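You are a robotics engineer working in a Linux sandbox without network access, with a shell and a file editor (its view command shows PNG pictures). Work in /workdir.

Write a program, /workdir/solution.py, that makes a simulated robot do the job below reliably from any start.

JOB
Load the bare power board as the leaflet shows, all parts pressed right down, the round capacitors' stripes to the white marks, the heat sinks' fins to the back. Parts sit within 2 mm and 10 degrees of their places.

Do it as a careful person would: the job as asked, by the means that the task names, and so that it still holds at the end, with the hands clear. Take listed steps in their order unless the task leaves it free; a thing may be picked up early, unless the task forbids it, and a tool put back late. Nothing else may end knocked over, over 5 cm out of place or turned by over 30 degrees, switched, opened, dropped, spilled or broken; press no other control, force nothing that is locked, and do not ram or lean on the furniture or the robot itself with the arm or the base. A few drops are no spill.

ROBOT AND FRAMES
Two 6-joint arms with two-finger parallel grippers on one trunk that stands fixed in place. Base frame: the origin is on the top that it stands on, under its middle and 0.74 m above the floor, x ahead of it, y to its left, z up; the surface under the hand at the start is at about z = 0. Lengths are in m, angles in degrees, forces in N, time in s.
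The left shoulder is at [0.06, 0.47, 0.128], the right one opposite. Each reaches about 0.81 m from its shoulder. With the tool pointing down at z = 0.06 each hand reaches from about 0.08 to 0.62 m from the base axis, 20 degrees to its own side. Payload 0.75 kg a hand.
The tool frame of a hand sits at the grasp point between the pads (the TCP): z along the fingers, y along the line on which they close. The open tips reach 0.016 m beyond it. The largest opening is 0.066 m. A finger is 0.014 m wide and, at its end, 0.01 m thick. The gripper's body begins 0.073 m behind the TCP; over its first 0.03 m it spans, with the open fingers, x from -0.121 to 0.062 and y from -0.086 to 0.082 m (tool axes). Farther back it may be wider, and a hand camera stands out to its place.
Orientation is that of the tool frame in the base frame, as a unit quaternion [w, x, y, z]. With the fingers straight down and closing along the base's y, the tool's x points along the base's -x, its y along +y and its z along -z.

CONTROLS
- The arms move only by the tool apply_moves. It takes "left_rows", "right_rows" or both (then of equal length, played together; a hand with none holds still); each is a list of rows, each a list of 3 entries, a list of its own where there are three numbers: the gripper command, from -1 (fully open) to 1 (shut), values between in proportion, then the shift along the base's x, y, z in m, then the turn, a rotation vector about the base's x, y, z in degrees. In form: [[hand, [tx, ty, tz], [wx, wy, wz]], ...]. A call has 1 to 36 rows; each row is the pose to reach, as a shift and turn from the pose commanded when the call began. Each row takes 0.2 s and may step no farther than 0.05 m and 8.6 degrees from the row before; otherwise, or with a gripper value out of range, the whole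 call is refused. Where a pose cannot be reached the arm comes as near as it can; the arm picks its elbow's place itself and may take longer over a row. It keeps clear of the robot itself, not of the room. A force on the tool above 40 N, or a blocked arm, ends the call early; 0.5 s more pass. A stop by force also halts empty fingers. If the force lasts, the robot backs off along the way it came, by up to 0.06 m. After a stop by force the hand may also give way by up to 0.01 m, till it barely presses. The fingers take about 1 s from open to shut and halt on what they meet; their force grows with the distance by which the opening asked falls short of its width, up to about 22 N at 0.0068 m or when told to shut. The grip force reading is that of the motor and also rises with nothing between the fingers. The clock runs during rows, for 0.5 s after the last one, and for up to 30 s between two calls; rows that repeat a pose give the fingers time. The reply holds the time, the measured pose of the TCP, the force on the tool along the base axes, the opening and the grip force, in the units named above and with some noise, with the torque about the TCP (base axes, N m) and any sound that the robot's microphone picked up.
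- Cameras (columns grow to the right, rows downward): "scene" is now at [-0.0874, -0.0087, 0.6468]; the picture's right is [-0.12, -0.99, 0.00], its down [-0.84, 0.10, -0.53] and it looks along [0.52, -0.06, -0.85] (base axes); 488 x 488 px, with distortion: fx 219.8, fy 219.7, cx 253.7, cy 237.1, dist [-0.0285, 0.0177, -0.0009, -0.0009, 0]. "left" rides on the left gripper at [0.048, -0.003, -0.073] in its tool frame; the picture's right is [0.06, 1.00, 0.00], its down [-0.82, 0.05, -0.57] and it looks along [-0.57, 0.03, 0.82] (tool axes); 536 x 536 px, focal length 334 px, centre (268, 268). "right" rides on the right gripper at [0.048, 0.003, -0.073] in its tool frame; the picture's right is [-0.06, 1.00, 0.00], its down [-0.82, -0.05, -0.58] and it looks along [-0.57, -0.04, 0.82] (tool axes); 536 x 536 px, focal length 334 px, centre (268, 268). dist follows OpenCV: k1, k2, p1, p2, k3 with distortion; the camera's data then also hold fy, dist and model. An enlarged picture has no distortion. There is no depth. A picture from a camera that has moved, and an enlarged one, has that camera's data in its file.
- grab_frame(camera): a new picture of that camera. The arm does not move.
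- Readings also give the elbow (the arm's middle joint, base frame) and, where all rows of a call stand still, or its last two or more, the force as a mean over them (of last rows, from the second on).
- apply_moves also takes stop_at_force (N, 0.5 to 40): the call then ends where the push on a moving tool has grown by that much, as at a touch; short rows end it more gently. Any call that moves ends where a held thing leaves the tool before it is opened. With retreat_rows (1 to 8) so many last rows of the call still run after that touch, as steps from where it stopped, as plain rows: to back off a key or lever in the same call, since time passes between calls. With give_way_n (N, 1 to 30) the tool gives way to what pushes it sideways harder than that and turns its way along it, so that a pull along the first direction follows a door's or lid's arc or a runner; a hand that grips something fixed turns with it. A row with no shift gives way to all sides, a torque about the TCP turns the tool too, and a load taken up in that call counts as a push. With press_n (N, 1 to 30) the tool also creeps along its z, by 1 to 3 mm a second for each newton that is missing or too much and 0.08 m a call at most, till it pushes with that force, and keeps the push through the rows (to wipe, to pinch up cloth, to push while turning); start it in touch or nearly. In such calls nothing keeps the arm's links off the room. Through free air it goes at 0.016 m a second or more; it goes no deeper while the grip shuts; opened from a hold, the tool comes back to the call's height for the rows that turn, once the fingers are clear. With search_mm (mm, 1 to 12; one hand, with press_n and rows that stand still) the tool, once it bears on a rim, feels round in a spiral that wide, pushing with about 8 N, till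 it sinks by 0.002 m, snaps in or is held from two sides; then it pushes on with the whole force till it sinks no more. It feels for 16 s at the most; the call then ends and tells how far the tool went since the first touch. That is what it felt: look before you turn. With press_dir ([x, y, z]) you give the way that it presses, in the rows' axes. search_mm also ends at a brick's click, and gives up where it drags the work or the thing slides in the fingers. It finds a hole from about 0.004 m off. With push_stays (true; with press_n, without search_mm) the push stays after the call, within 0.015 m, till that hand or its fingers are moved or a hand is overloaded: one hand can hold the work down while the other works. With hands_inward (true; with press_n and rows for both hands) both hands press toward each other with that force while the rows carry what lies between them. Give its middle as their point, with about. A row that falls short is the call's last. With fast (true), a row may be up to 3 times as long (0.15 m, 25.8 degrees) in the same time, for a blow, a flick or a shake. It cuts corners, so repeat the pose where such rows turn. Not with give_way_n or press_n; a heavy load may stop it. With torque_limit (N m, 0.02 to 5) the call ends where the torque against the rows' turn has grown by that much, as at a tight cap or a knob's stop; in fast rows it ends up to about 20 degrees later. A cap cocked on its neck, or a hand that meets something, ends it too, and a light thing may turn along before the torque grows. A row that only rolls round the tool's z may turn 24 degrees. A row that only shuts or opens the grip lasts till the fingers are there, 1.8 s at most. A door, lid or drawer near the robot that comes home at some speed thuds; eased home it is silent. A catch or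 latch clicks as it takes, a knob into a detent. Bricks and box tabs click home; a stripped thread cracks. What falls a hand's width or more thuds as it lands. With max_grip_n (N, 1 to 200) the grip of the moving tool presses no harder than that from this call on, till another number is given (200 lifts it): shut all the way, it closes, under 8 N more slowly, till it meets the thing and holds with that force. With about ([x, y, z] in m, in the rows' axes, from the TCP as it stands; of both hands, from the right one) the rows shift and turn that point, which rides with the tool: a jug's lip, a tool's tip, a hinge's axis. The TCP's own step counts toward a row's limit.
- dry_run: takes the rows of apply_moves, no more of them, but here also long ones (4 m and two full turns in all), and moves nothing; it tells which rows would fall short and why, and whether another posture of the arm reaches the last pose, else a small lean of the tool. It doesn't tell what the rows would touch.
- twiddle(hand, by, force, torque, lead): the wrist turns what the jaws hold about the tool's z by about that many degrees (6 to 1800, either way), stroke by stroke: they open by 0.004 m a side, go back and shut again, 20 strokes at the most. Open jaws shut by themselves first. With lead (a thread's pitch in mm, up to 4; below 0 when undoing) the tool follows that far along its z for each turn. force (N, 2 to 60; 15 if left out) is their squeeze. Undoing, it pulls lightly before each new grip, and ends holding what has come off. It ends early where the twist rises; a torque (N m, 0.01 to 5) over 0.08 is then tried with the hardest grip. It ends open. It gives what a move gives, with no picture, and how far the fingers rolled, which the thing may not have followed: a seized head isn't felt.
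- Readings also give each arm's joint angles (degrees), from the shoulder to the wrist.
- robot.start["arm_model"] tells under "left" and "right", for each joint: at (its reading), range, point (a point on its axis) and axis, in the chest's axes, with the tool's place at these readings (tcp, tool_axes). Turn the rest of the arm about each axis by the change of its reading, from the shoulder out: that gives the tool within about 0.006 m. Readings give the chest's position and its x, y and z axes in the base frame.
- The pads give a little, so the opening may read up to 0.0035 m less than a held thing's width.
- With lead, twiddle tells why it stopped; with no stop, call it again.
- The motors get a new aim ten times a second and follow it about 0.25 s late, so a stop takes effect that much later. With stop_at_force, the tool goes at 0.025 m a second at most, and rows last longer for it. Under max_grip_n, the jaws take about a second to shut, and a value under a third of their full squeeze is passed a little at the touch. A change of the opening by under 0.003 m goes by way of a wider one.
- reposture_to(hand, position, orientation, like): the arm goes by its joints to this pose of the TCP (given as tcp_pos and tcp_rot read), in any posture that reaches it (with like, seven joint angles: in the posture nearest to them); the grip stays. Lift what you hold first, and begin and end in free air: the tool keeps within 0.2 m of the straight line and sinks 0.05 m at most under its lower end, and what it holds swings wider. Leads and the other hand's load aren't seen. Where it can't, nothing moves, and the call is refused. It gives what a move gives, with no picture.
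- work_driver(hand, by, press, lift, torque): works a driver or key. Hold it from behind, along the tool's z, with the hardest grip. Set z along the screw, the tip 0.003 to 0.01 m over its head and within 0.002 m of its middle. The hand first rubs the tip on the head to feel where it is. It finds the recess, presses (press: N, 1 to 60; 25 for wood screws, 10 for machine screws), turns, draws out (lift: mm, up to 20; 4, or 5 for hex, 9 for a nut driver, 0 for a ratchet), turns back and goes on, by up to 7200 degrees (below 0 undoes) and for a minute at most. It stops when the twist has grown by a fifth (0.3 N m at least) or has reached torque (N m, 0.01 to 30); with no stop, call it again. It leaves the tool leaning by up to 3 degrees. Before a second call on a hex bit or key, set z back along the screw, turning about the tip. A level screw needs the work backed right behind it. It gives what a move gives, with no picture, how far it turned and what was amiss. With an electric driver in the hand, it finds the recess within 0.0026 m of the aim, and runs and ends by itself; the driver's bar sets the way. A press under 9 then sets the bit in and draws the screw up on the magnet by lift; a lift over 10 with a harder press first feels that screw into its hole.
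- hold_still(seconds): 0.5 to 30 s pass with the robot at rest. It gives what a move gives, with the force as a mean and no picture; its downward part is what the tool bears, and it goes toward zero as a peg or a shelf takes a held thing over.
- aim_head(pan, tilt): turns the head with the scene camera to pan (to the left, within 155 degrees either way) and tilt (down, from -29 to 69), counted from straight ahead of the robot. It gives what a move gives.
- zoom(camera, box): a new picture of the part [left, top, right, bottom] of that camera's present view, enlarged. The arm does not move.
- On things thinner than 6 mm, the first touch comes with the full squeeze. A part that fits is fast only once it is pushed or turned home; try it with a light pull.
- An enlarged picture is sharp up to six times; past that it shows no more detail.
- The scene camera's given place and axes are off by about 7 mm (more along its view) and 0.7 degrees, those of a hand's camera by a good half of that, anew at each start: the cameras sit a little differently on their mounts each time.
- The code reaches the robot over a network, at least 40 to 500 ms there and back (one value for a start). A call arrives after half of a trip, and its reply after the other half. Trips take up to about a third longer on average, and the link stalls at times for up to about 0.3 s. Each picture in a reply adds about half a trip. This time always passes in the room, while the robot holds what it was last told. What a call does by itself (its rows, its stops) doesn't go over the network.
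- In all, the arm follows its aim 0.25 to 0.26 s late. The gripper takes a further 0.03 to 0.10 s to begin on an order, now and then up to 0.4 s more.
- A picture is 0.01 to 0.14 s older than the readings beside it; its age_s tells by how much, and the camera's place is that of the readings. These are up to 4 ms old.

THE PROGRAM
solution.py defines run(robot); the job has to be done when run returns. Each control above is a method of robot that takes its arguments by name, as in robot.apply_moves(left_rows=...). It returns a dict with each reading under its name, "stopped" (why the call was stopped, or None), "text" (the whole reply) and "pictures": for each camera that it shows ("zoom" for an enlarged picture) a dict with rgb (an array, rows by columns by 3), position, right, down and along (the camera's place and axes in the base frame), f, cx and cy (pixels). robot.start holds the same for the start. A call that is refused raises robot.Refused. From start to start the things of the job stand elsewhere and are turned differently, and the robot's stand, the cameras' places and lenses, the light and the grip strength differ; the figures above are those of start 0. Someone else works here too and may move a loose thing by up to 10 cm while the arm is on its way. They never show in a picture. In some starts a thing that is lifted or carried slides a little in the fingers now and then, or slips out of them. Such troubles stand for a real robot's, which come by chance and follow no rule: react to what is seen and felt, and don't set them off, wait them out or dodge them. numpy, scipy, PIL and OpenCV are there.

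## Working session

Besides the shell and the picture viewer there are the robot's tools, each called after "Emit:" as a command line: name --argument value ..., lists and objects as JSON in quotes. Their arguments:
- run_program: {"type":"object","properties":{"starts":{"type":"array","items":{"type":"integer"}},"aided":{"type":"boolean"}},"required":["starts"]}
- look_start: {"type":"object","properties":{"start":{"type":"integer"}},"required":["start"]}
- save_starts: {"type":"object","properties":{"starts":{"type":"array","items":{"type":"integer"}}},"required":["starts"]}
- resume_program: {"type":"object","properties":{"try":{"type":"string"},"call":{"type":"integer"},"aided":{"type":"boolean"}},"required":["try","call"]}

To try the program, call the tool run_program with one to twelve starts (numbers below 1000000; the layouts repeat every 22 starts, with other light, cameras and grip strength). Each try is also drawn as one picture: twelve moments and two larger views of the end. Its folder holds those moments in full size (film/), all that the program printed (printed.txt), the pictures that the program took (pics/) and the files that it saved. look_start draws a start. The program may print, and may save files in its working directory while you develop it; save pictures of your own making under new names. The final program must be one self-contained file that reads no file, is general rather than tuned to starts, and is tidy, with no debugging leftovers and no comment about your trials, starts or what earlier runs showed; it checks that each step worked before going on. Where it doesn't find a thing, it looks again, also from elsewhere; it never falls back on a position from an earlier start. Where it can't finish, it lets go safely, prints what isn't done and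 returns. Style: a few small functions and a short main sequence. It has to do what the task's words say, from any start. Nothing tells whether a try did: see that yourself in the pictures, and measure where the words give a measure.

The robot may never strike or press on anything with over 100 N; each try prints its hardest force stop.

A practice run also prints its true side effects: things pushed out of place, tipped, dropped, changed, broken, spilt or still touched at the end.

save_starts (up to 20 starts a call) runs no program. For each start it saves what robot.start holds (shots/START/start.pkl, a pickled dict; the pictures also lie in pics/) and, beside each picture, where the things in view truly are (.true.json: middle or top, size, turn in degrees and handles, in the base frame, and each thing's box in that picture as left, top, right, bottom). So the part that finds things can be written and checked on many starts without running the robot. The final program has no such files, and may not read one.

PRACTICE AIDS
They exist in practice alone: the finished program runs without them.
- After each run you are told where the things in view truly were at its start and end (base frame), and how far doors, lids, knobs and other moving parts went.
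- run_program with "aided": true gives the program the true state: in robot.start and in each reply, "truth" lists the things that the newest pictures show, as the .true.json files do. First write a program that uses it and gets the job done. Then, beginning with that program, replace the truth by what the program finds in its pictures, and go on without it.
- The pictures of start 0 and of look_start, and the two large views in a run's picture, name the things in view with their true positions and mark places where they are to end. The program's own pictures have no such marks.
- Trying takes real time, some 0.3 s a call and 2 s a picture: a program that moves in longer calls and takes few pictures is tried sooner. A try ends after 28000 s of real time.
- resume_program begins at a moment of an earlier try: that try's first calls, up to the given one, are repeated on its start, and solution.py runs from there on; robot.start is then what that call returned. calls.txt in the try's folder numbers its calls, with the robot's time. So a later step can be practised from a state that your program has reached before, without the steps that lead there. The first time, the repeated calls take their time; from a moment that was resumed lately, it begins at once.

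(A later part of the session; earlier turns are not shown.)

```bash
cd /workdir; cat src/00_head.py src/10_shapes.py src/20_vision.py
```

```text
"""Loads the bare power board as its leaflet shows.

The hand cameras are first calibrated on the board's print. Every part is then found by fitting
its shape to pictures, picked up, passed between the hands until it is held the right way up,
guided into its holes by sight, pressed home and checked. Lengths are in mm, angles in radians,
poses are 4x4 matrices. A part's frame has its origin in the middle of its seat, z up.
"""
from collections import namedtuple
from contextlib import suppress
from functools import cached_property, lru_cache
from itertools import permutations, product

import cv2
import numpy as np
from scipy.optimize import least_squares
from scipy.spatial import ConvexHull, HalfspaceIntersection
from scipy.spatial.distance import cdist
from scipy.spatial.transform import Rotation

cv2.setNumThreads(1)
X, Y, Z = np.eye(3)
DEG = np.pi / 180
norm = np.linalg.norm


class Trouble(Exception):
    """A step did not work."""


class DeadEnd(Trouble):
    """There is no way on from here."""


class Lost(Trouble):
    """A part is not where it was thought to be."""

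    def __init__(self, part, how):
        super().__init__(f"the {part.name} {how}")
        self.part = part


# ---------------------------------------------------------------- geometry

def pose(rotation=np.eye(3), place=(0, 0, 0)):
    rotation, place = np.asarray(rotation, float), np.asarray(place, float)
    T = np.zeros(np.broadcast_shapes(rotation.shape[:-2], place.shape[:-1]) + (4, 4))
    T[..., :3, :3], T[..., :3, 3], T[..., 3, 3] = rotation, place, 1
    return T


def shift(vector):
    return pose(place=vector)


def spin(axis, angle):
    """Rotation matrices about a coordinate axis (0, 1, 2)."""
    angle = np.asarray(angle, float)
    R = np.zeros(angle.shape + (3, 3))
    i, j = (axis + 1) % 3, (axis + 2) % 3
    R[..., axis, axis] = 1
    R[..., i, i] = R[..., j, j] = np.cos(angle)
    R[..., j, i] = np.sin(angle)
    R[..., i, j] = -np.sin(angle)
    return R


def turn(rotvec, about=(0, 0, 0)):
    R = cv2.Rodrigues(np.array(rotvec, float))[0]
    return pose(R, about - R @ about)


def nudge(x):
    return shift(x[3:]) @ turn(x[:3])


def rotvec(T):
    return Rotation.from_matrix(T[..., :3, :3]).as_rotvec()


def inv(T):
    R = np.swapaxes(T[..., :3, :3], -1, -2)
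    return pose(R, -(R @ T[..., :3, 3:])[..., 0])


def apply(T, points):
    points = np.asarray(points, float)
    if points.ndim == 1:
        return T[..., :3, :3] @ points + T[..., :3, 3]
    return points @ np.swapaxes(T[..., :3, :3], -1, -2) + T[..., None, :3, 3]


def unit(v):
    return v / (norm(v, axis=-1, keepdims=True) + 1e-12)


def cross(a, b):
    return a[..., [1, 2, 0]] * b[..., [2, 0, 1]] - a[..., [2, 0, 1]] * b[..., [1, 2, 0]]


def facing(z):
    """A rotation whose z axis is the given direction."""
    x = unit(cross(X if abs(z[0]) < 0.8 else Y, z))
    return np.stack([x, cross(z, x), z], 1)


def directions(n):
    """Evenly spread unit vectors."""
    z = 1 - (2 * np.arange(n) + 1) / n
    angle = np.arange(n) * np.pi * (3 - 5 ** 0.5)
    return np.c_[np.sqrt(1 - z * z) * np.cos(angle), np.sqrt(1 - z * z) * np.sin(angle), z]


class Solid:
    """The convex hull of some points."""

    def __init__(self, corners, planes=None):
        if planes is None:
            hull = ConvexHull(corners)
            corners, planes = hull.points[hull.vertices], np.unique(hull.equations.round(5), axis=0)
        self.corners, self.planes = corners, planes

    def at(self, T):
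        return Solid(apply(T, self.corners), self.planes @ inv(T))

    def distance(self, points):
        """A lower bound of each point's distance, negative inside."""
        return (self.planes[:, :3] @ points.T + self.planes[:, 3:]).max(0)


def box(x, y, z):
    return Solid(np.array(list(product(x, y, z)), float))


def clearance(points, solids, enough=20.0):
    """The distance of each point from the nearest solid, as far as it is less than enough."""
    flat = np.ascontiguousarray(points.reshape(-1, 3).T, np.float32)
    result = np.full(flat.shape[1], enough, np.float32)
    least, most = flat.min(1, initial=1e9), flat.max(1, initial=-1e9)
    for solid in solids:
        low, high = solid.corners.min(0) - enough, solid.corners.max(0) + enough
        if (low < most).all() and (high > least).all():
            near = np.flatnonzero(((flat > np.float32(low)[:, None]) & (flat < np.float32(high)[:, None])).all(0))
            result[near] = np.minimum(result[near], solid.distance(flat[:, near].T))
    return result.reshape(points.shape[:-1])


def blocked(points, eye, solids, slack=0.0):
    """Which points are hidden from the eye by the solids."""
    planes = np.concatenate([s.planes for s in solids]).astype(np.float32)
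    first = np.cumsum([0] + [len(s.planes) for s in solids[:-1]])
    here = planes[:, :3] @ points.T.astype(np.float32) + (planes[:, 3:] + slack)
    rate = (planes[:, :3] @ eye + planes[:, 3] + slack).astype(np.float32)[:, None] - here
    t = -here / np.where(rate == 0, 1e-9, rate)
    enter = np.maximum.reduceat(np.where(rate < 0, t, 0), first).clip(0)
    leave = np.minimum.reduceat(np.where(rate >= 0, t, 1), first).clip(None, 1)
    return (enter < leave).any(0)
# ---------------------------------------------------------------- the parts' shapes

Piece = namedtuple("Piece", "corners colour mark", defaults=[False])
PIN = 5.0


def block(x, y, z, colour, bevel=0.0, mark=False):
    """A box with bevelled edges; each extent is a (low, high) pair or a width about zero."""
    low, high = np.array([e if np.ndim(e) else (-e / 2, e / 2) for e in (x, y, z)], float).T
    signs = np.array(list(product((-1, 1), repeat=3)))
    corners = [(low + high) / 2 + signs * ((high - low) / 2 - bevel * (1 - axis)) for axis in (X, Y, Z)]
    return Piece(np.concatenate(corners), colour, mark)


def lathe(profile, colour, axis=2, at=(0, 0, 0), arc=np.pi, sides=32, mark=False):
    """A round body from (radius, height) pairs; with an arc, only the sector about +x."""
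    angles = np.linspace(-arc, arc, max(3, round(sides * arc / np.pi)) + 1)
    points = np.array([(r * np.cos(a), r * np.sin(a), h) for r, h in profile for a in angles])
    return Piece(np.roll(points, axis + 1, axis=1) + at, colour, mark)


def cut(piece, axis, level):
    """The piece flattened where it comes closer to zero than the level."""
    corners = piece.corners.copy()
    corners[:, axis] = np.sign(level) * np.maximum(np.sign(level) * corners[:, axis], abs(level))
    return piece._replace(corners=corners)


def pins(x, y=0.0, radius=0.6):
    profile = [(0.15, -PIN), (radius, 1.5 - PIN), (radius, 0)]
    spots = product((-x, x), {-y, y})
    return [lathe(profile, "pin", at=(a, b, 0), sides=8) for a, b in spots]


def header(length, colour):
    return [block(length, 10, (0, 3.5), colour, 0.6),
            block(length, 10, (3.5, 13), colour, 0.3),
            block(length - 2.8, 7.2, (12, 13.05), "hollow", mark=True)]


def can(radius, height, colour, stripe):
    r, h = radius, height
    return [lathe([(r - 0.6, 0), (r, 0.6), (r, 2), (r - 0.5, 2.6)], colour),
            lathe([(r - 0.5, 2.6), (r, 3.6), (r, h - 1), (r - 1, h)], colour),
            lathe([(r * 0.6, 4), (r + 0.1, 4), (r + 0.1, h - 1), (r - 0.95, h + 0.1), (r * 0.6, h + 0.1)],
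                  "white", arc=stripe * DEG, mark=True),
            lathe([(r * 0.62, h - 1), (r * 0.62, h + 0.15)], "metal", mark=True)]


def transformer(base, core, tape, coil, colour):
    winding = block(*coil, colour, 2.0)
    (length, thickness, height), foot = core, base[2][1]
    return [block(*base, "black", 0.7), block(length - 0.2, thickness, (foot, height - 0.1), "black", 1.0),
            block(length, tape, (foot + 1, height), colour, 0.3, mark=True),
            cut(winding, 1, thickness / 2), cut(winding, 1, -thickness / 2)]


def line_choke():
    profile = [(1.2, 5), (4.1, 7.8), (4.1, 19), (2.6, 21.5)]
    coils = [cut(lathe(profile, "copper", at=(x, side * 4.4, 0), sides=16), 1, side * 3.7)
             for x in (-5.1, 5.1) for side in (-1, 1)]
    return [block(26, 18, (0, 4), "black", 0.7), block(26, 7.4, (4, 25), "black", 1.0), *coils]


def ring_choke():
    middle = (0, 0, 15)
    return [block(22.4, 14.2, (0, 3), "black", 0.7),
            lathe([(9.8, -5.7), (11.1, -3.8), (12, -1.3), (12, 1.3), (11.1, 3.8), (9.8, 5.7)], "copper", 1, middle),
            lathe([(7.6, -5.8), (7.6, 5.8)], "hollow", 1, middle, sides=16)]


def heat_sink():
    fins = [block((x - 0.65, x + 0.65), (1.5, 10.5), (0, 30), "metal") for x in np.linspace(-22.35, 22.35, 8)]
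    return [block(46, 3, (0, 30), "metal"), *fins, block(10, (-6, -1.5), (0.3, 16), "black", 0.5),
            lathe([(2.3, -6.6), (2.3, -6)], "metal", 1, (0, 0, 12), sides=16, mark=True)]


def fuse():
    caps = [lathe([(3.15, side * 9.5), (3.15, side * 15)], "metal", 0, sides=16) for side in (-1, 1)]
    return [lathe([(3, -9.5), (3, 9.5)], "ceramic", 0, sides=16), *caps]


def cover():
    return [block(39, 15, (0, 13), "green", 0.6), block(34.4, 10, (-0.05, 1), "hollow", mark=True)]


def wrap(points):
    """A solid of at most 26 faces around the points."""
    normals = unit(np.array([n for n in product((-1, 0, 1), repeat=3) if any(n)], float))
    planes = np.c_[normals, -(points @ normals.T).max(0)]
    return Solid(HalfspaceIntersection(planes, points.mean(0)).intersections, planes)


class Shape:
    """Convex pieces, with samples of their edges and faces for fitting to pictures."""

    def __init__(self, pieces):
        self.pieces = pieces
        self.solids = [Solid(p.corners) for p in pieces]
        self.corners = np.concatenate([p.corners for p in pieces])
        body = np.concatenate([p.corners for p in pieces if p.colour != "pin" and not p.mark])
        self.middle = (body.min(0) + body.max(0)) / 2
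        self.half = np.ptp(body, axis=0) / 2
        self.radius = norm(self.corners - self.middle, axis=1).max()
        self.colours = sorted({p.colour for p in pieces})
        self.hull = wrap(self.corners)

    def edges_of(self, k):
        """Rows of point, tangent, both faces' normals, weight as an outline, weight as a crease."""
        piece, rows = self.pieces[k], []
        hull = ConvexHull(piece.corners)
        for face, others in enumerate(hull.neighbors):
            for corner, other in enumerate(others):
                n1, n2 = hull.equations[[face, other], :3]
                if other > face and n1 @ n2 < 0.9995:
                    a, b = piece.corners[np.delete(hull.simplices[face], corner)]
                    count = int(norm(b - a) / 0.9) + 1
                    step = norm(b - a) / count * (1.5 if piece.colour == "pin" else 1)
                    crease = 0 if n1 @ n2 > 0.8 or piece.colour == "pin" else 0.2 if n1 @ n2 > 0.5 else 0.45
                    crease = 1 if piece.mark and n1 @ n2 < 0.3 else crease
                    rows += [[*(a + (b - a) * (i + 0.5) / count), *unit(b - a), *n1, *n2, step, step * crease]
                             for i in range(count)]
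        rows = np.array(rows)
        for j, other in enumerate(self.pieces):
            if j != k:
                depth = -self.solids[j].distance(rows[:, :3])
                rows[depth > 0.04, 12:] = 0
                rows[depth > -0.2, 12:] *= 0.3 if other.colour == piece.colour else 1
        return rows[rows[:, 12] > 0]

    def faces_of(self, k):
        """Rows of point, normal times area, colour number."""
        piece, rng = self.pieces[k], np.random.default_rng(0)
        hull = ConvexHull(piece.corners)
        corners = piece.corners[hull.simplices]
        area = norm(cross(corners[:, 1] - corners[:, 0], corners[:, 2] - corners[:, 0]), axis=1) / 2
        count = int(area.sum() / 4) + 1
        face = np.searchsorted(np.cumsum(area), (np.arange(count) + 0.5) / count * area.sum())
        points = np.einsum("ni,nij->nj", rng.dirichlet([1, 1, 1], count), corners[face])
        rows = np.c_[points, hull.equations[face, :3] * area.sum() / count,
                     np.full(count, self.colours.index(piece.colour))]
        buried = [solid.distance(points) < 0.01 for j, solid in enumerate(self.solids) if j != k]
        return rows[~np.any(buried, axis=0)]

    @cached_property
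    def edges(self):
        return np.concatenate([self.edges_of(k) for k in range(len(self.pieces))])

    @cached_property
    def faces(self):
        return np.concatenate([self.faces_of(k) for k in range(len(self.pieces))])

    def edges_from(self, eye):
        """Points, tangents and weights of the edges that show from an eye in the shape's frame."""
        rows = self.edges
        sight = eye - rows[:, :3]
        front1, front2 = (rows[:, 6:9] * sight).sum(1) > 0, (rows[:, 9:12] * sight).sum(1) > 0
        weight = np.where(front1 != front2, rows[:, 12], rows[:, 13] * front1)
        rows, weight = rows[weight > 0], weight[weight > 0]
        shown = ~blocked(rows[:, :3], eye, self.solids, 0.12)
        rows, weight = rows[shown], weight[shown]
        weight = weight * norm(cross(rows[:, 3:6], unit(eye - rows[:, :3])), axis=1)
        flat = (unit(rows[:, :3] - eye) @ facing(unit(self.middle - eye)))[:, :2] * norm(self.middle - eye)
        cells = np.unique(np.floor(flat / 1.3) @ (1, 1000), return_inverse=True)[1]
        return rows[:, :3], rows[:, 3:6], weight / np.maximum(1, np.bincount(cells, weight)[cells] / 1.7)

    @staticmethod
    def signal(view, lines, normals):
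        return view.contrast(lines, normals[:, None])

    def faces_from(self, eye):
        """Points, apparent areas and colour numbers of the faces that show from an eye."""
        area = (self.faces[:, 3:6] * unit(eye - self.faces[:, :3])).sum(1)
        rows, area = self.faces[area > 0], area[area > 0]
        shown = ~blocked(rows[:, :3], eye, self.solids, 0.03)
        return rows[shown, :3], area[shown], rows[shown, 6].astype(int)


SHAPES = {name: Shape(pieces) for name, pieces in {
    "fuse": fuse(),
    "fuse cover": cover(),
    "output header": header(28, "white") + pins(10),
    "mains header": header(16, "orange") + pins(4),
    "bridge rectifier": [block(22, 6, (0, 19), "black", 0.9)] + pins(7.55),
    "relay": [block(20, 16, (0, 17), "teal", 0.9)] + pins(6.25),
    "mains capacitor": [block(26, 11, (0, 19), "yellow", 1.0)] + pins(11.25),
    "ring choke": ring_choke() + pins(6.25),
    "line choke": line_choke() + pins(7.5),
    "output capacitor": can(8, 25, "blue", 33) + pins(3.75, radius=0.5),
    "standby transformer": transformer((21.6, 20, (0, 3.2)), (24, 8.8, 20), 5.2, (16, 17.6, (4, 16.6)), "red")
    + pins(7.5, 7),
    "main transformer": transformer((36, 34, (0, 3.5)), (40, 15, 30), 9.2, (27, 30, (4, 25.5)), "yellow")
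    + pins(12.5, 13),
    "heat sink": heat_sink() + pins(19, radius=0.9),
    "reservoir capacitor": can(12.5, 35, "brown", 27) + pins(5),
}.items()}
CANS = ("output capacitor", "reservoir capacitor")


def round_axis(shape):
    """The axis about which a part's body is round, if there is one."""
< truncated lines 358-432 >
... frame @ grid)[:3], (2 * half + 1,) * 2,
                                   flags=cv2.INTER_LINEAR | cv2.WARP_INVERSE_MAP, borderMode=cv2.BORDER_REPLICATE)

    @property
    @lru_cache(maxsize=4)
    def hsv(self):
        return cv2.cvtColor(cv2.GaussianBlur(self.rgb.astype(np.float32) / 255, (0, 0), 1), cv2.COLOR_RGB2HSV)

    @property
    @lru_cache(maxsize=4)
    def slopes(self):
        """Column and row derivatives of log colour, scaled so that a step reads as its height."""
        log = cv2.GaussianBlur(np.log(self.rgb.astype(np.float32) + 25), (0, 0), 1.1)
        return [cv2.Sobel(log, -1, *order, scale=0.25) for order in ((1, 0), (0, 1))]

    @property
    @lru_cache(maxsize=4)
    def paleness(self):
        return cv2.GaussianBlur(np.log(self.rgb[..., 2].astype(np.float32) + 25), (0, 0), 0.7)

    def contrast(self, pixels, normals):
        """Strength of the edges that run across the normals."""
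        dx, dy = (sample(s, pixels) for s in self.slopes)
        nx, ny = normals[..., :1].astype(np.float32), normals[..., 1:].astype(np.float32)
        across, along = dx * nx + dy * ny, dx * ny - dy * nx
        return np.sqrt(np.maximum(np.einsum("...c,...c", across, across) - 3 * np.einsum("...c,...c", along, along), 0))


def support(contrast):
    return contrast ** 2 / (contrast ** 2 + 0.06 ** 2)


def probe(view, points, tangents, reach, steps=10):
    """Pixels on short lines across the given edges, the lines' directions in the picture and in space."""
    pixels = view.project(points)
    along = unit(view.project(points + 0.1 * tangents) - pixels)
    normals = along[:, ::-1] * (-1, 1)
    scale = view.focal / ((points - view.eye) @ view.camera[:3, 2])
    offsets = np.linspace(-reach, reach, 2 * steps + 1)
    lines = pixels[:, None] + normals[:, None] * (scale[:, None] * offsets)[..., None]
    flat = (pixels - view.centre) / view.focal
    ways = np.c_[normals, -(normals * flat).sum(1)] @ view.camera[:3, :3].T
    return lines, normals, ways


def best_peak(profiles, reach, quality):
    """Offset and merit of the best peak of each profile, the nearer ones being preferred."""
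    offsets = np.linspace(-reach, reach, profiles.shape[1])
    left, middle, right = profiles[:, :-2], profiles[:, 1:-1], profiles[:, 2:]
    merit = quality(middle) * ((middle >= left) & (middle > right)) * np.exp(-2 * (offsets[1:-1] / reach) ** 2)
    row, k = np.arange(len(profiles)), merit.argmax(1)
    bend = np.minimum((left - 2 * middle + right)[row, k], -1e-6)
    fine = np.clip(0.5 * (left - right)[row, k] / bend, -0.5, 0.5)
    return offsets[k + 1] + fine * (offsets[1] - offsets[0]), merit[row, k]


def solve_step(jacobian, offsets, weights, scale, stiffness, pull):
    """A robust Gauss-Newton step; the prior has the given stiffness and wants the step `pull`."""
    x = np.zeros(jacobian.shape[1])
    for _ in range(3):
        w = weights / (1 + ((offsets - jacobian @ x) / scale) ** 2)
        x = np.linalg.solve(jacobian.T @ (jacobian * w[:, None]) + stiffness,
                            jacobian.T @ (w * offsets) + stiffness @ pull)
    return x


def shown_edges(shape, T, view):
    points, tangents, weights = shape.edges_from(apply(inv(T), view.eye))
    keep = view.shows(apply(T, points))
    return points[keep], tangents[keep], weights[keep]


def trust(degrees, mm, axes=np.eye(3)):
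    """The stiffness of a prior pose that may be off by so much about and along each of the axes."""
    axes = np.kron(np.eye(2), axes)
    return axes * 0.4 / np.r_[np.ones(3) * degrees * DEG, np.ones(3) * mm] ** 2 @ axes.T


def refine(shape, T, views, reaches=(2.5, 2, 1.5, 1, 0.7, 0.5), stiffness=trust(20, 4.5)):
    """Moves a pose until the shape's edges lie on those in the views."""
    start = T
    for count, reach in enumerate(reaches):
        if count % 2 == 0:
            edges = [shown_edges(shape, T, view) for view in views]
        middle, rows = apply(T, shape.middle), []
        for view, (points, tangents, weights) in zip(views, edges):
            if len(points):
                points = apply(T, points)
                lines, normals, ways = probe(view, points, tangents @ T[:3, :3].T, reach)
                offsets, merit = best_peak(shape.signal(view, lines, normals), reach,
                                           lambda c: support(c) * (0.6 + 0.4 * np.tanh(c / 0.4)))
                rows.append(np.c_[cross(points - middle, ways), ways, offsets, merit * weights])
        if not rows:
            break
        rows = np.concatenate(rows)
        pull = np.r_[rotvec(start @ inv(T)), apply(start, shape.middle) - middle]
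        x = solve_step(rows[:, :6], rows[:, 6], rows[:, 7], reach / 2.5, stiffness, pull)
        T = shift(x[3:]) @ turn(x[:3], middle) @ T
    return T


def edge_merit(shape, T, view, reach=0.55):
    """The shape's edge points that should show in a view, their weights and how clearly they do."""
    points, tangents, weights = shown_edges(shape, T, view)
    if not len(points):
        return points, weights, weights
    lines, normals, _ = probe(view, apply(T, points), tangents @ T[:3, :3].T, reach, 5)
    return points, weights, best_peak(shape.signal(view, lines, normals), reach, support)[1]


def face_evidence(shape, T, view, edges):
    """Faces should have their colours, and the plain ones no edges but the shape's own."""
    points, areas, colours = shape.faces_from(apply(inv(T), view.eye))
    points = apply(T, points)
    areas, pixels = areas * view.shows(points), view.project(points)
    column, row = pixels.round().astype(int).clip(0, len(view.rgb) - 1).T
    apart = cdist(pixels, view.project(apply(T, edges))).min(1) * norm(T[:3, 3] - view.eye) / view.focal
    busy = (apart > 1.2) * support(norm(np.c_[view.slopes[0][row, column], view.slopes[1][row, column]], axis=1) / 1.5)
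    return sum(areas[colours == k] @ (colour_gain(view.hsv[row, column], c) - 0.5 * busy * (c not in UNEVEN))[colours == k]
               for k, c in enumerate(shape.colours))


def judge(shape, T, views):
    """The evidence that the shape has this pose, and the share of its edges that are seen."""
    score, found, total = 0.0, 0.0, 1e-6
    for view in views:
        points, weights, merit = edge_merit(shape, T, view)
        if len(points):
            score += weights @ (merit - 0.35) + face_evidence(shape, T, view, points)
            found, total = found + weights @ merit, total + weights.sum()
    return score, found / total


@lru_cache(maxsize=None)
def templates(shape):
    """Sparse outlines and colours of a shape from all sides, for the coarse search."""
    def spread(weights, count):
        return np.searchsorted(np.cumsum(weights), (np.arange(count) + 0.5) / count * weights.sum())

    result = []
    for sight in directions(200):
        R, eye = facing(sight).T, shape.middle - 200 * sight
        points, tangents, weights = shape.edges_from(eye)
        spots, areas, colours = shape.faces_from(eye)
        i, j = spread(weights, 56), spread(areas, 20)
        local = (np.r_[points[i], spots[j]] - shape.middle) @ R.T
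        flat = (local[:, 0] + 1j * local[:, 1]) / (1 + local[:, 2] / 200)
        heading = tangents[i] @ R.T
        result.append((R, flat, np.arctan2(heading[:, 0], -heading[:, 1]), colours[j], weights.sum(), areas.sum()))
    return [np.array(column) for column in zip(*result)]


def evidence_maps(shape, view, frame, size):
    """Edge evidence in 12 directions, then colour evidence, on a 1 mm grid in the frame's x-y plane."""
    flat = View(view.flattened(view.rgb, frame, 0.2, 5 * size + 2), 1, (0, 0), frame)
    dx, dy = flat.slopes
    xx, yy, xy = (dx * dx).sum(-1), (dy * dy).sum(-1), (dx * dy).sum(-1)
    strength = support(np.sqrt(np.hypot(xx - yy, 2 * xy)) / 1.5)
    heading = np.arctan2(2 * xy, xx - yy)
    maps = []
    for angle in np.arange(12) * np.pi / 6:
        match = cv2.blur(strength * np.exp(4 * (np.cos(heading - angle) - 1)), (2, 2))
        near = cv2.dilate(match, np.ones((5, 5)))[2::5, 2::5]
        maps.append(0.5 * near + 0.5 * cv2.dilate(near, cv2.getStructuringElement(cv2.MORPH_CROSS, (3, 3))))
    maps += [colour_gain(flat.hsv[2::5, 2::5], colour) * 5 + 0.5 for colour in shape.colours]
    return (np.array(maps).clip(0, 1) * 255).astype(np.uint8)


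def guesses(shape, view, place, slack, count):
    """The likeliest rough poses of a shape whose middle appears within slack of a place."""
    frame = pose(facing(unit(place - view.eye)), place)
    size = int(shape.radius * 1.1 + slack + 2)
    maps = evidence_maps(shape, view, frame, size)
    windows = np.lib.stride_tricks.sliding_window_view(maps, (2 * slack + 1,) * 2, axis=(1, 2))
    rotations, flat, heading, colours, length, area = templates(shape)
    found = []
    for angle in np.arange(30) * np.pi / 15:
        at = flat * np.exp(1j * angle) + (size - slack) * (1 + 1j)
        layer = np.c_[np.round((heading + angle) / np.pi * 12).astype(int) % 12, colours + 12]
        values = windows[layer, at.imag.round().astype(int), at.real.round().astype(int)].reshape(*at.shape, -1)
        edge = values[:, :56].sum(1, dtype=np.uint16) / np.float32(56 * 255)
        tint = values[:, 56:].sum(1, dtype=np.uint16) / np.float32(20 * 255)
        score = (edge - 0.42) * length[:, None] + (tint - 0.5) / 5 * area[:, None]
        for k in np.argsort(-score.max(1))[:12]:
            row, column = divmod(score[k].argmax(), 2 * slack + 1)
            T = frame @ pose(spin(2, angle) @ rotations[k], (column - slack, row - slack, 0)) @ shift(-shape.middle)
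            found.append((score[k].max(), T))
    return distinct(shape, found, count, 20 * DEG, 4)


def distinct(shape, scored, count, angle, distance):
    """The best poses of (score, pose) pairs, without near copies."""
    chosen = []
    for _, T in sorted(scored, key=lambda pair: -pair[0]):
        if not any(np.sum(T[:3, :3] * (U @ twin)[:3, :3]) > 1 + 2 * np.cos(angle)
                   and norm(apply(T, shape.middle) - apply(U, shape.middle)) < distance
                   for U in chosen for twin in twins(shape)):
            chosen.append(T)
            if len(chosen) == count:
                break
    return chosen


@lru_cache(maxsize=None)
def twins(shape):
    """The turns that leave a shape looking the same."""
    if shape is SHAPES["fuse"]:
        return [turn(a * X) @ turn(b * Z) for a in np.arange(12) * np.pi / 6 for b in (0, np.pi)]
    return [np.eye(4)] + [turn(np.pi * Z)] * all(shape is not SHAPES[name] for name in ("heat sink", *CANS))


@lru_cache(maxsize=None)
def lookalikes(shape):
    """The turns that leave a shape's body in about the same space."""
    if round_axis(shape) == 2:
        turns = [spin(0, a) @ spin(2, b) for a in (0, np.pi) for b in np.arange(12) * np.pi / 6]
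    else:
        turns = [R for R in Rotation.create_group("O").as_matrix() if abs(abs(R) @ shape.half - shape.half).max() < 3.6]
    return distinct(shape, [(0, pose(R, shape.middle - R @ shape.middle)) for R in turns], 24, 0.1, 1)


Fit = namedtuple("Fit", "score share pose")


def score_of(fit):
    return fit.score


def convincing(fit):
    return fit.score > 8 and fit.share + min(fit.score, 80) / 1000 > 0.555


def best_fit(shape, starts, views, **options):
    poses = [refine(shape, T, views, **options) for T in starts]
    return max((Fit(*judge(shape, T, views), T) for T in poses), key=score_of)


def best_way_round(shape, fit, views):
    """Tries a fitted shape the other ways round in which it fills about the same space."""
    starts = [fit.pose @ other for other in lookalikes(shape)]
    return max(fit, best_fit(shape, starts, views, reaches=(1.5, 1.5, 1.2, 1, 1, 0.7, 0.7, 0.5)), key=score_of)


def laid_flat(shape, T):
    """The nearest pose in which one of the shape's axes is upright."""
    k = abs(T[2, :3]).argmax()
    axis = T[:3, k] * np.sign(T[2, k])
    return turn(unit(cross(axis, Z)) * np.arccos(min(axis[2], 1)), apply(T, shape.middle)) @ T


def spot_fit(shape, views, place, slack, count, starts=()):
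    """The best of so many tries at fitting a shape near a place."""
    rough = guesses(shape, views[-1], place, slack, count)
    flat = distinct(shape, [(-k, laid_flat(shape, T)) for k, T in enumerate(rough)], count // 2, 8 * DEG, 2)
    return best_fit(shape, [*starts, *rough, *flat], views)


def locate(shape, views, place, slack, starts=()):
    """The pose of a shape that lies near a place, whichever way up it is."""
    return by_stripe(shape, best_way_round(shape, spot_fit(shape, views, place, slack, 12, starts), views), views)


def promising(shape, poses, moves, view, count):
    """Of all the poses shifted by all the moves, those whose edges lie best on the picture's."""
    scored = []
    for T in poses:
        points, tangents, weights = shown_edges(shape, T, view)
        if len(points):
            lines, normals, ways = probe(view, apply(T, points), tangents @ T[:3, :3].T, 9, 60)
            profiles = cv2.dilate(support(view.contrast(lines, normals[:, None])), np.ones((1, 5)))
            crossings = (ways @ moves.T / 0.15 + 60).round().astype(int).clip(0, 120)
            scores = weights @ (np.take_along_axis(profiles, crossings, 1) - 0.45)
            scored += [(scores[k], shift(moves[k]) @ T) for k in np.argsort(-scores)[:15]]
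    return distinct(shape, scored, count, 5 * DEG, 1.5)


def follow_up(shape, T, view, turns, plane, stiffness):
    """The fit of a shape that is still at a pose, or was turned and then shifted a little in a plane."""
    moves = np.array(list(product(np.arange(-6, 6.1, 0.6), repeat=2))) @ plane
    stayed = best_fit(shape, [T], [view], stiffness=stiffness)
    starts = promising(shape, [turned @ T for turned in turns], moves, view, 5)
    moved = best_fit(shape, [T, *starts], [view], reaches=(1.5, 1.2, 1, 0.8, 0.6, 0.5), stiffness=stiffness)
    return moved if moved.score > stayed.score + 3 else stayed


def stripe_angle(shape, T, view):
    """How far round a can's top its stripe is from where this pose has it; zero if that does not show."""
    angles = np.arange(-180, 180, 5) * DEG
    ring = apply(T, spin(2, angles)[:, :, 0] * 0.78 * shape.half[0] + 2 * shape.half[2] * Z)
    if round_axis(shape) != 2 or unit(view.eye - ring[0]) @ T[:3, 2] < 0.5 or not view.shows(ring).all():
        return 0.0
    pale = np.log(sample(view.rgb, view.project(ring)).min(1) + 25.0)
    weights = (pale - np.median(pale)).clip(0) ** 2
    direction = weights @ np.exp(1j * angles)
    return np.angle(direction) if abs(direction) > max(0.3, 0.7 * weights.sum()) else 0.0


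def by_stripe(shape, fit, views):
    """A can's fit turned to where a view shows its stripe."""
    for view in views:
        angle = stripe_angle(shape, fit.pose, view)
        if abs(angle) > 12 * DEG:
            note("stripe", angle / DEG)
            return best_fit(shape, [fit.pose @ turn(angle * Z)], views, reaches=(1, 0.7, 0.5), stiffness=trust(6, 1))
    return fit
```

```bash
cd /workdir; tail -22 src/10_shapes.py; sed -n 1,62p src/20_vision.py; cat src/25_board.py
```

```text
    "fuse cover": cover(),
    "output header": header(28, "white") + pins(10),
    "mains header": header(16, "orange") + pins(4),
    "bridge rectifier": [block(22, 6, (0, 19), "black", 0.9)] + pins(7.55),
    "relay": [block(20, 16, (0, 17), "teal", 0.9)] + pins(6.25),
    "mains capacitor": [block(26, 11, (0, 19), "yellow", 1.0)] + pins(11.25),
    "ring choke": ring_choke() + pins(6.25),
    "line choke": line_choke() + pins(7.5),
    "output capacitor": can(8, 25, "blue", 33) + pins(3.75, radius=0.5),
    "standby transformer": transformer((21.6, 20, (0, 3.2)), (24, 8.8, 20), 5.2, (16, 17.6, (4, 16.6)), "red")
    + pins(7.5, 7),
    "main transformer": transformer((36, 34, (0, 3.5)), (40, 15, 30), 9.2, (27, 30, (4, 25.5)), "yellow")
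    + pins(12.5, 13),
    "heat sink": heat_sink() + pins(19, radius=0.9),
    "reservoir capacitor": can(12.5, 35, "brown", 27) + pins(5),
}.items()}
CANS = ("output capacitor", "reservoir capacitor")


def round_axis(shape):
    """The axis about which a part's body is round, if there is one."""
    return {SHAPES["fuse"]: 0, **{SHAPES[name]: 2 for name in CANS}}.get(shape)
# ---------------------------------------------------------------- fitting shapes to pictures

HUES = {"yellow": (50, 10, 0.45), "orange": (20, 9, 0.55), "copper": (22, 12, 0.4), "red": (2, 9, 0.47),
        "brown": (12, 14, 0.27), "blue": (224, 16, 0.3), "teal": (177, 14, 0.42), "green": (135, 20, 0.36),
        "foam": (352, 24, 0.15), "board": (32, 9, 0.5)}
UNEVEN = ("ceramic", "copper", "hollow", "metal", "pin")


def soft(x):
    return 0.5 + 0.5 * np.tanh(x)


def sample(image, pixels):
    """Values of an image at an array of (column, row) positions."""
    flat = pixels.astype(np.float32).reshape(len(pixels), -1, 2)
    return cv2.remap(image, flat, None, cv2.INTER_LINEAR).reshape(pixels.shape[:-1] + image.shape[2:])


def likeness(hsv, colour):
    """How well pixels agree with a named colour, from 0 to 1."""
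    hue, saturation, value = np.moveaxis(hsv, -1, 0)
    if colour in HUES:
        middle, spread, least = HUES[colour]
        off = (hue - middle + 180) % 360 - 180
        return np.exp(-0.5 * (off / spread) ** 4) * soft((saturation - least) / 0.08)
    grey = soft((0.33 - saturation * np.minimum(1, value / 0.2)) / 0.06)
    if colour == "black":
        return grey * soft((0.42 - value) / 0.1)
    if colour == "white":
        return grey * soft((value - 0.27) / 0.07)
    return grey if colour in ("ceramic", "metal") else np.ones_like(hue)


def colour_gain(hsv, colour):
    """Evidence per mm2: a bright colour speaks for a shape, a grey can only speak against it."""
    return 0.1 * (likeness(hsv, colour) - (0.45 if colour in HUES else 1))


class View:
    """A picture with its camera's pose and the convex things known to block its sight."""

    def __init__(self, rgb, focal, centre, camera, screens=()):
        self.rgb, self.focal, self.centre = rgb, focal, np.array(centre)
        self.camera, self.screens = camera, list(screens)

    @property
    def eye(self):
        return self.camera[:3, 3]

    def moved(self, T):
        return View(self.rgb, self.focal, self.centre, T @ self.camera, [s.at(T) for s in self.screens])

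    def project(self, points):
        local = (points - self.eye) @ self.camera[:3, :3]
        return self.centre + self.focal * local[..., :2] / np.maximum(local[..., 2:], 1e-3)

    def rays(self, pixels):
        flat = (np.asarray(pixels, float) - self.centre) / self.focal
        return unit(np.insert(flat, 2, 1, axis=-1) @ self.camera[:3, :3].T)

    def on_level(self, pixels, height):
        rays = self.rays(pixels)
# ---------------------------------------------------------------- the board

BOARD_TOP = 37.5
Slot = namedtuple("Slot", "name x y z", defaults=[0.0])
SLOTS = [Slot("fuse", -57, -69, 6.1), Slot("fuse cover", -57, -69),
         Slot("output header", 98, -69), Slot("mains header", -106, -69),
         Slot("bridge rectifier", -100, 64), Slot("relay", 2, -30),
         Slot("mains capacitor", -48, -30), Slot("mains capacitor", -2, -69),
         Slot("ring choke", 52, -30), Slot("line choke", -98, -30),
         Slot("output capacitor", 60, 17), Slot("output capacitor", 100, 17), Slot("output capacitor", 100, -30),
         Slot("standby transformer", 45, -69), Slot("main transformer", 6, 17),
         Slot("heat sink", -37, 64), Slot("heat sink", 38, 64),
         Slot("reservoir capacitor", -100, 17), Slot("reservoir capacitor", -52, 17)]
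RAILS = [box(x, (-95, 95), (-38, 5)) for x in ((-140, -122), (118, 136))]
HOLDER = [box((-146, 143), (-99, 99), (-38, -26)), box((-124, 120), (-90, 90), (-38, 0)), *RAILS]
CLIPS = [box(x, (-73.5, -64.5), (0, 8.4)) for x in ((-73.5, -66.5), (-47.5, -40.5))]


class Print:
    """The white outlines on the board, in the board's frame: x to its right, y to its back."""
    middle = np.zeros(3)

    def __init__(self):
        rows = []
        for slot in SLOTS[2:]:
            shape = SHAPES[slot.name]
            centre, (a, b) = np.r_[shape.middle[:2] + slot[1:3], 0], shape.half[:2] + 0.7
            if slot.name in CANS:
                angles = np.arange(85 * DEG, 275 * DEG, 2 / a)
                rows += [np.r_[centre + a * R[:, 0], R[:, 1]] for R in spin(2, angles)]
            else:
                for along, across, length, offset in ((X, Y, a, b), (Y, X, b, a)):
                    rows += [np.r_[centre + t * along + side * offset * across, along]
                             for side in (-1, 1) for t in np.linspace(2 - length, length - 2, int(length))]
        self.points, self.tangents = np.hsplit(np.array(rows), 2)

    def edges_from(self, eye):
        return self.points, self.tangents, np.full(len(self.points), 2.0)

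    @staticmethod
    def signal(view, lines, normals):
        """How much paler each pixel is than both its sides."""
        side = normals[:, None] * max(2.0, view.focal / (view.eye[2] - BOARD_TOP) * 0.9)
        flanks = np.maximum(sample(view.paleness, lines + side), sample(view.paleness, lines - side))
        return np.maximum(sample(view.paleness, lines) - flanks, 0)


PRINT = Print()


def fit_print(T, view, reaches, stiffness):
    T = refine(PRINT, T, [view], reaches, stiffness)
    _, weights, merit = edge_merit(PRINT, T, view, 0.8)
    return Fit(weights @ (merit - 0.3), weights @ merit / (weights.sum() + 1), T)


def search_print(view, centre, span, headings):
    """The board's pose, sought within a span about a centre and at the given headings."""
    frame = shift((*centre[:2], BOARD_TOP))
    flat = cv2.morphologyEx(view.flattened(view.paleness, frame, 0.5, 2 * span + 300), cv2.MORPH_TOPHAT, np.ones((7, 7)))
    hsv = view.flattened(view.hsv, frame, 2, span // 2 + 75)
    lines = cv2.resize(support(flat / 3), hsv.shape[:2], interpolation=cv2.INTER_AREA)
    lines *= cv2.blur(likeness(hsv, "board"), (7, 7)) + 0.1
    lines = cv2.GaussianBlur(lines, (0, 0), 1) - cv2.GaussianBlur(lines, (0, 0), 4)
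    peaks = []
    for heading, scale in product(headings, (0.93, 1, 1.07)):
        template = np.zeros((150, 150), np.float32)
        column, row, _ = (PRINT.points @ spin(2, heading).T * scale / 2 + 75).round().astype(int).clip(0, 149).T
        np.add.at(template, (row, column), 1)
        _, score, _, place = cv2.minMaxLoc(cv2.matchTemplate(lines, template, cv2.TM_CCORR))
        middle = np.r_[centre[:2] + 2 * np.array(place) - span, BOARD_TOP]
        peaks.append((score, pose(spin(2, heading), view.eye + (middle - view.eye) / scale)))
    fits = [fit_print(T, view, (8, 8, 6, 5, 4, 3, 2, 1.5, 1, 1), trust(36, 20))
            for _, T in sorted(peaks, key=lambda peak: -peak[0])[:4]]
    return max(fits, key=score_of)
```

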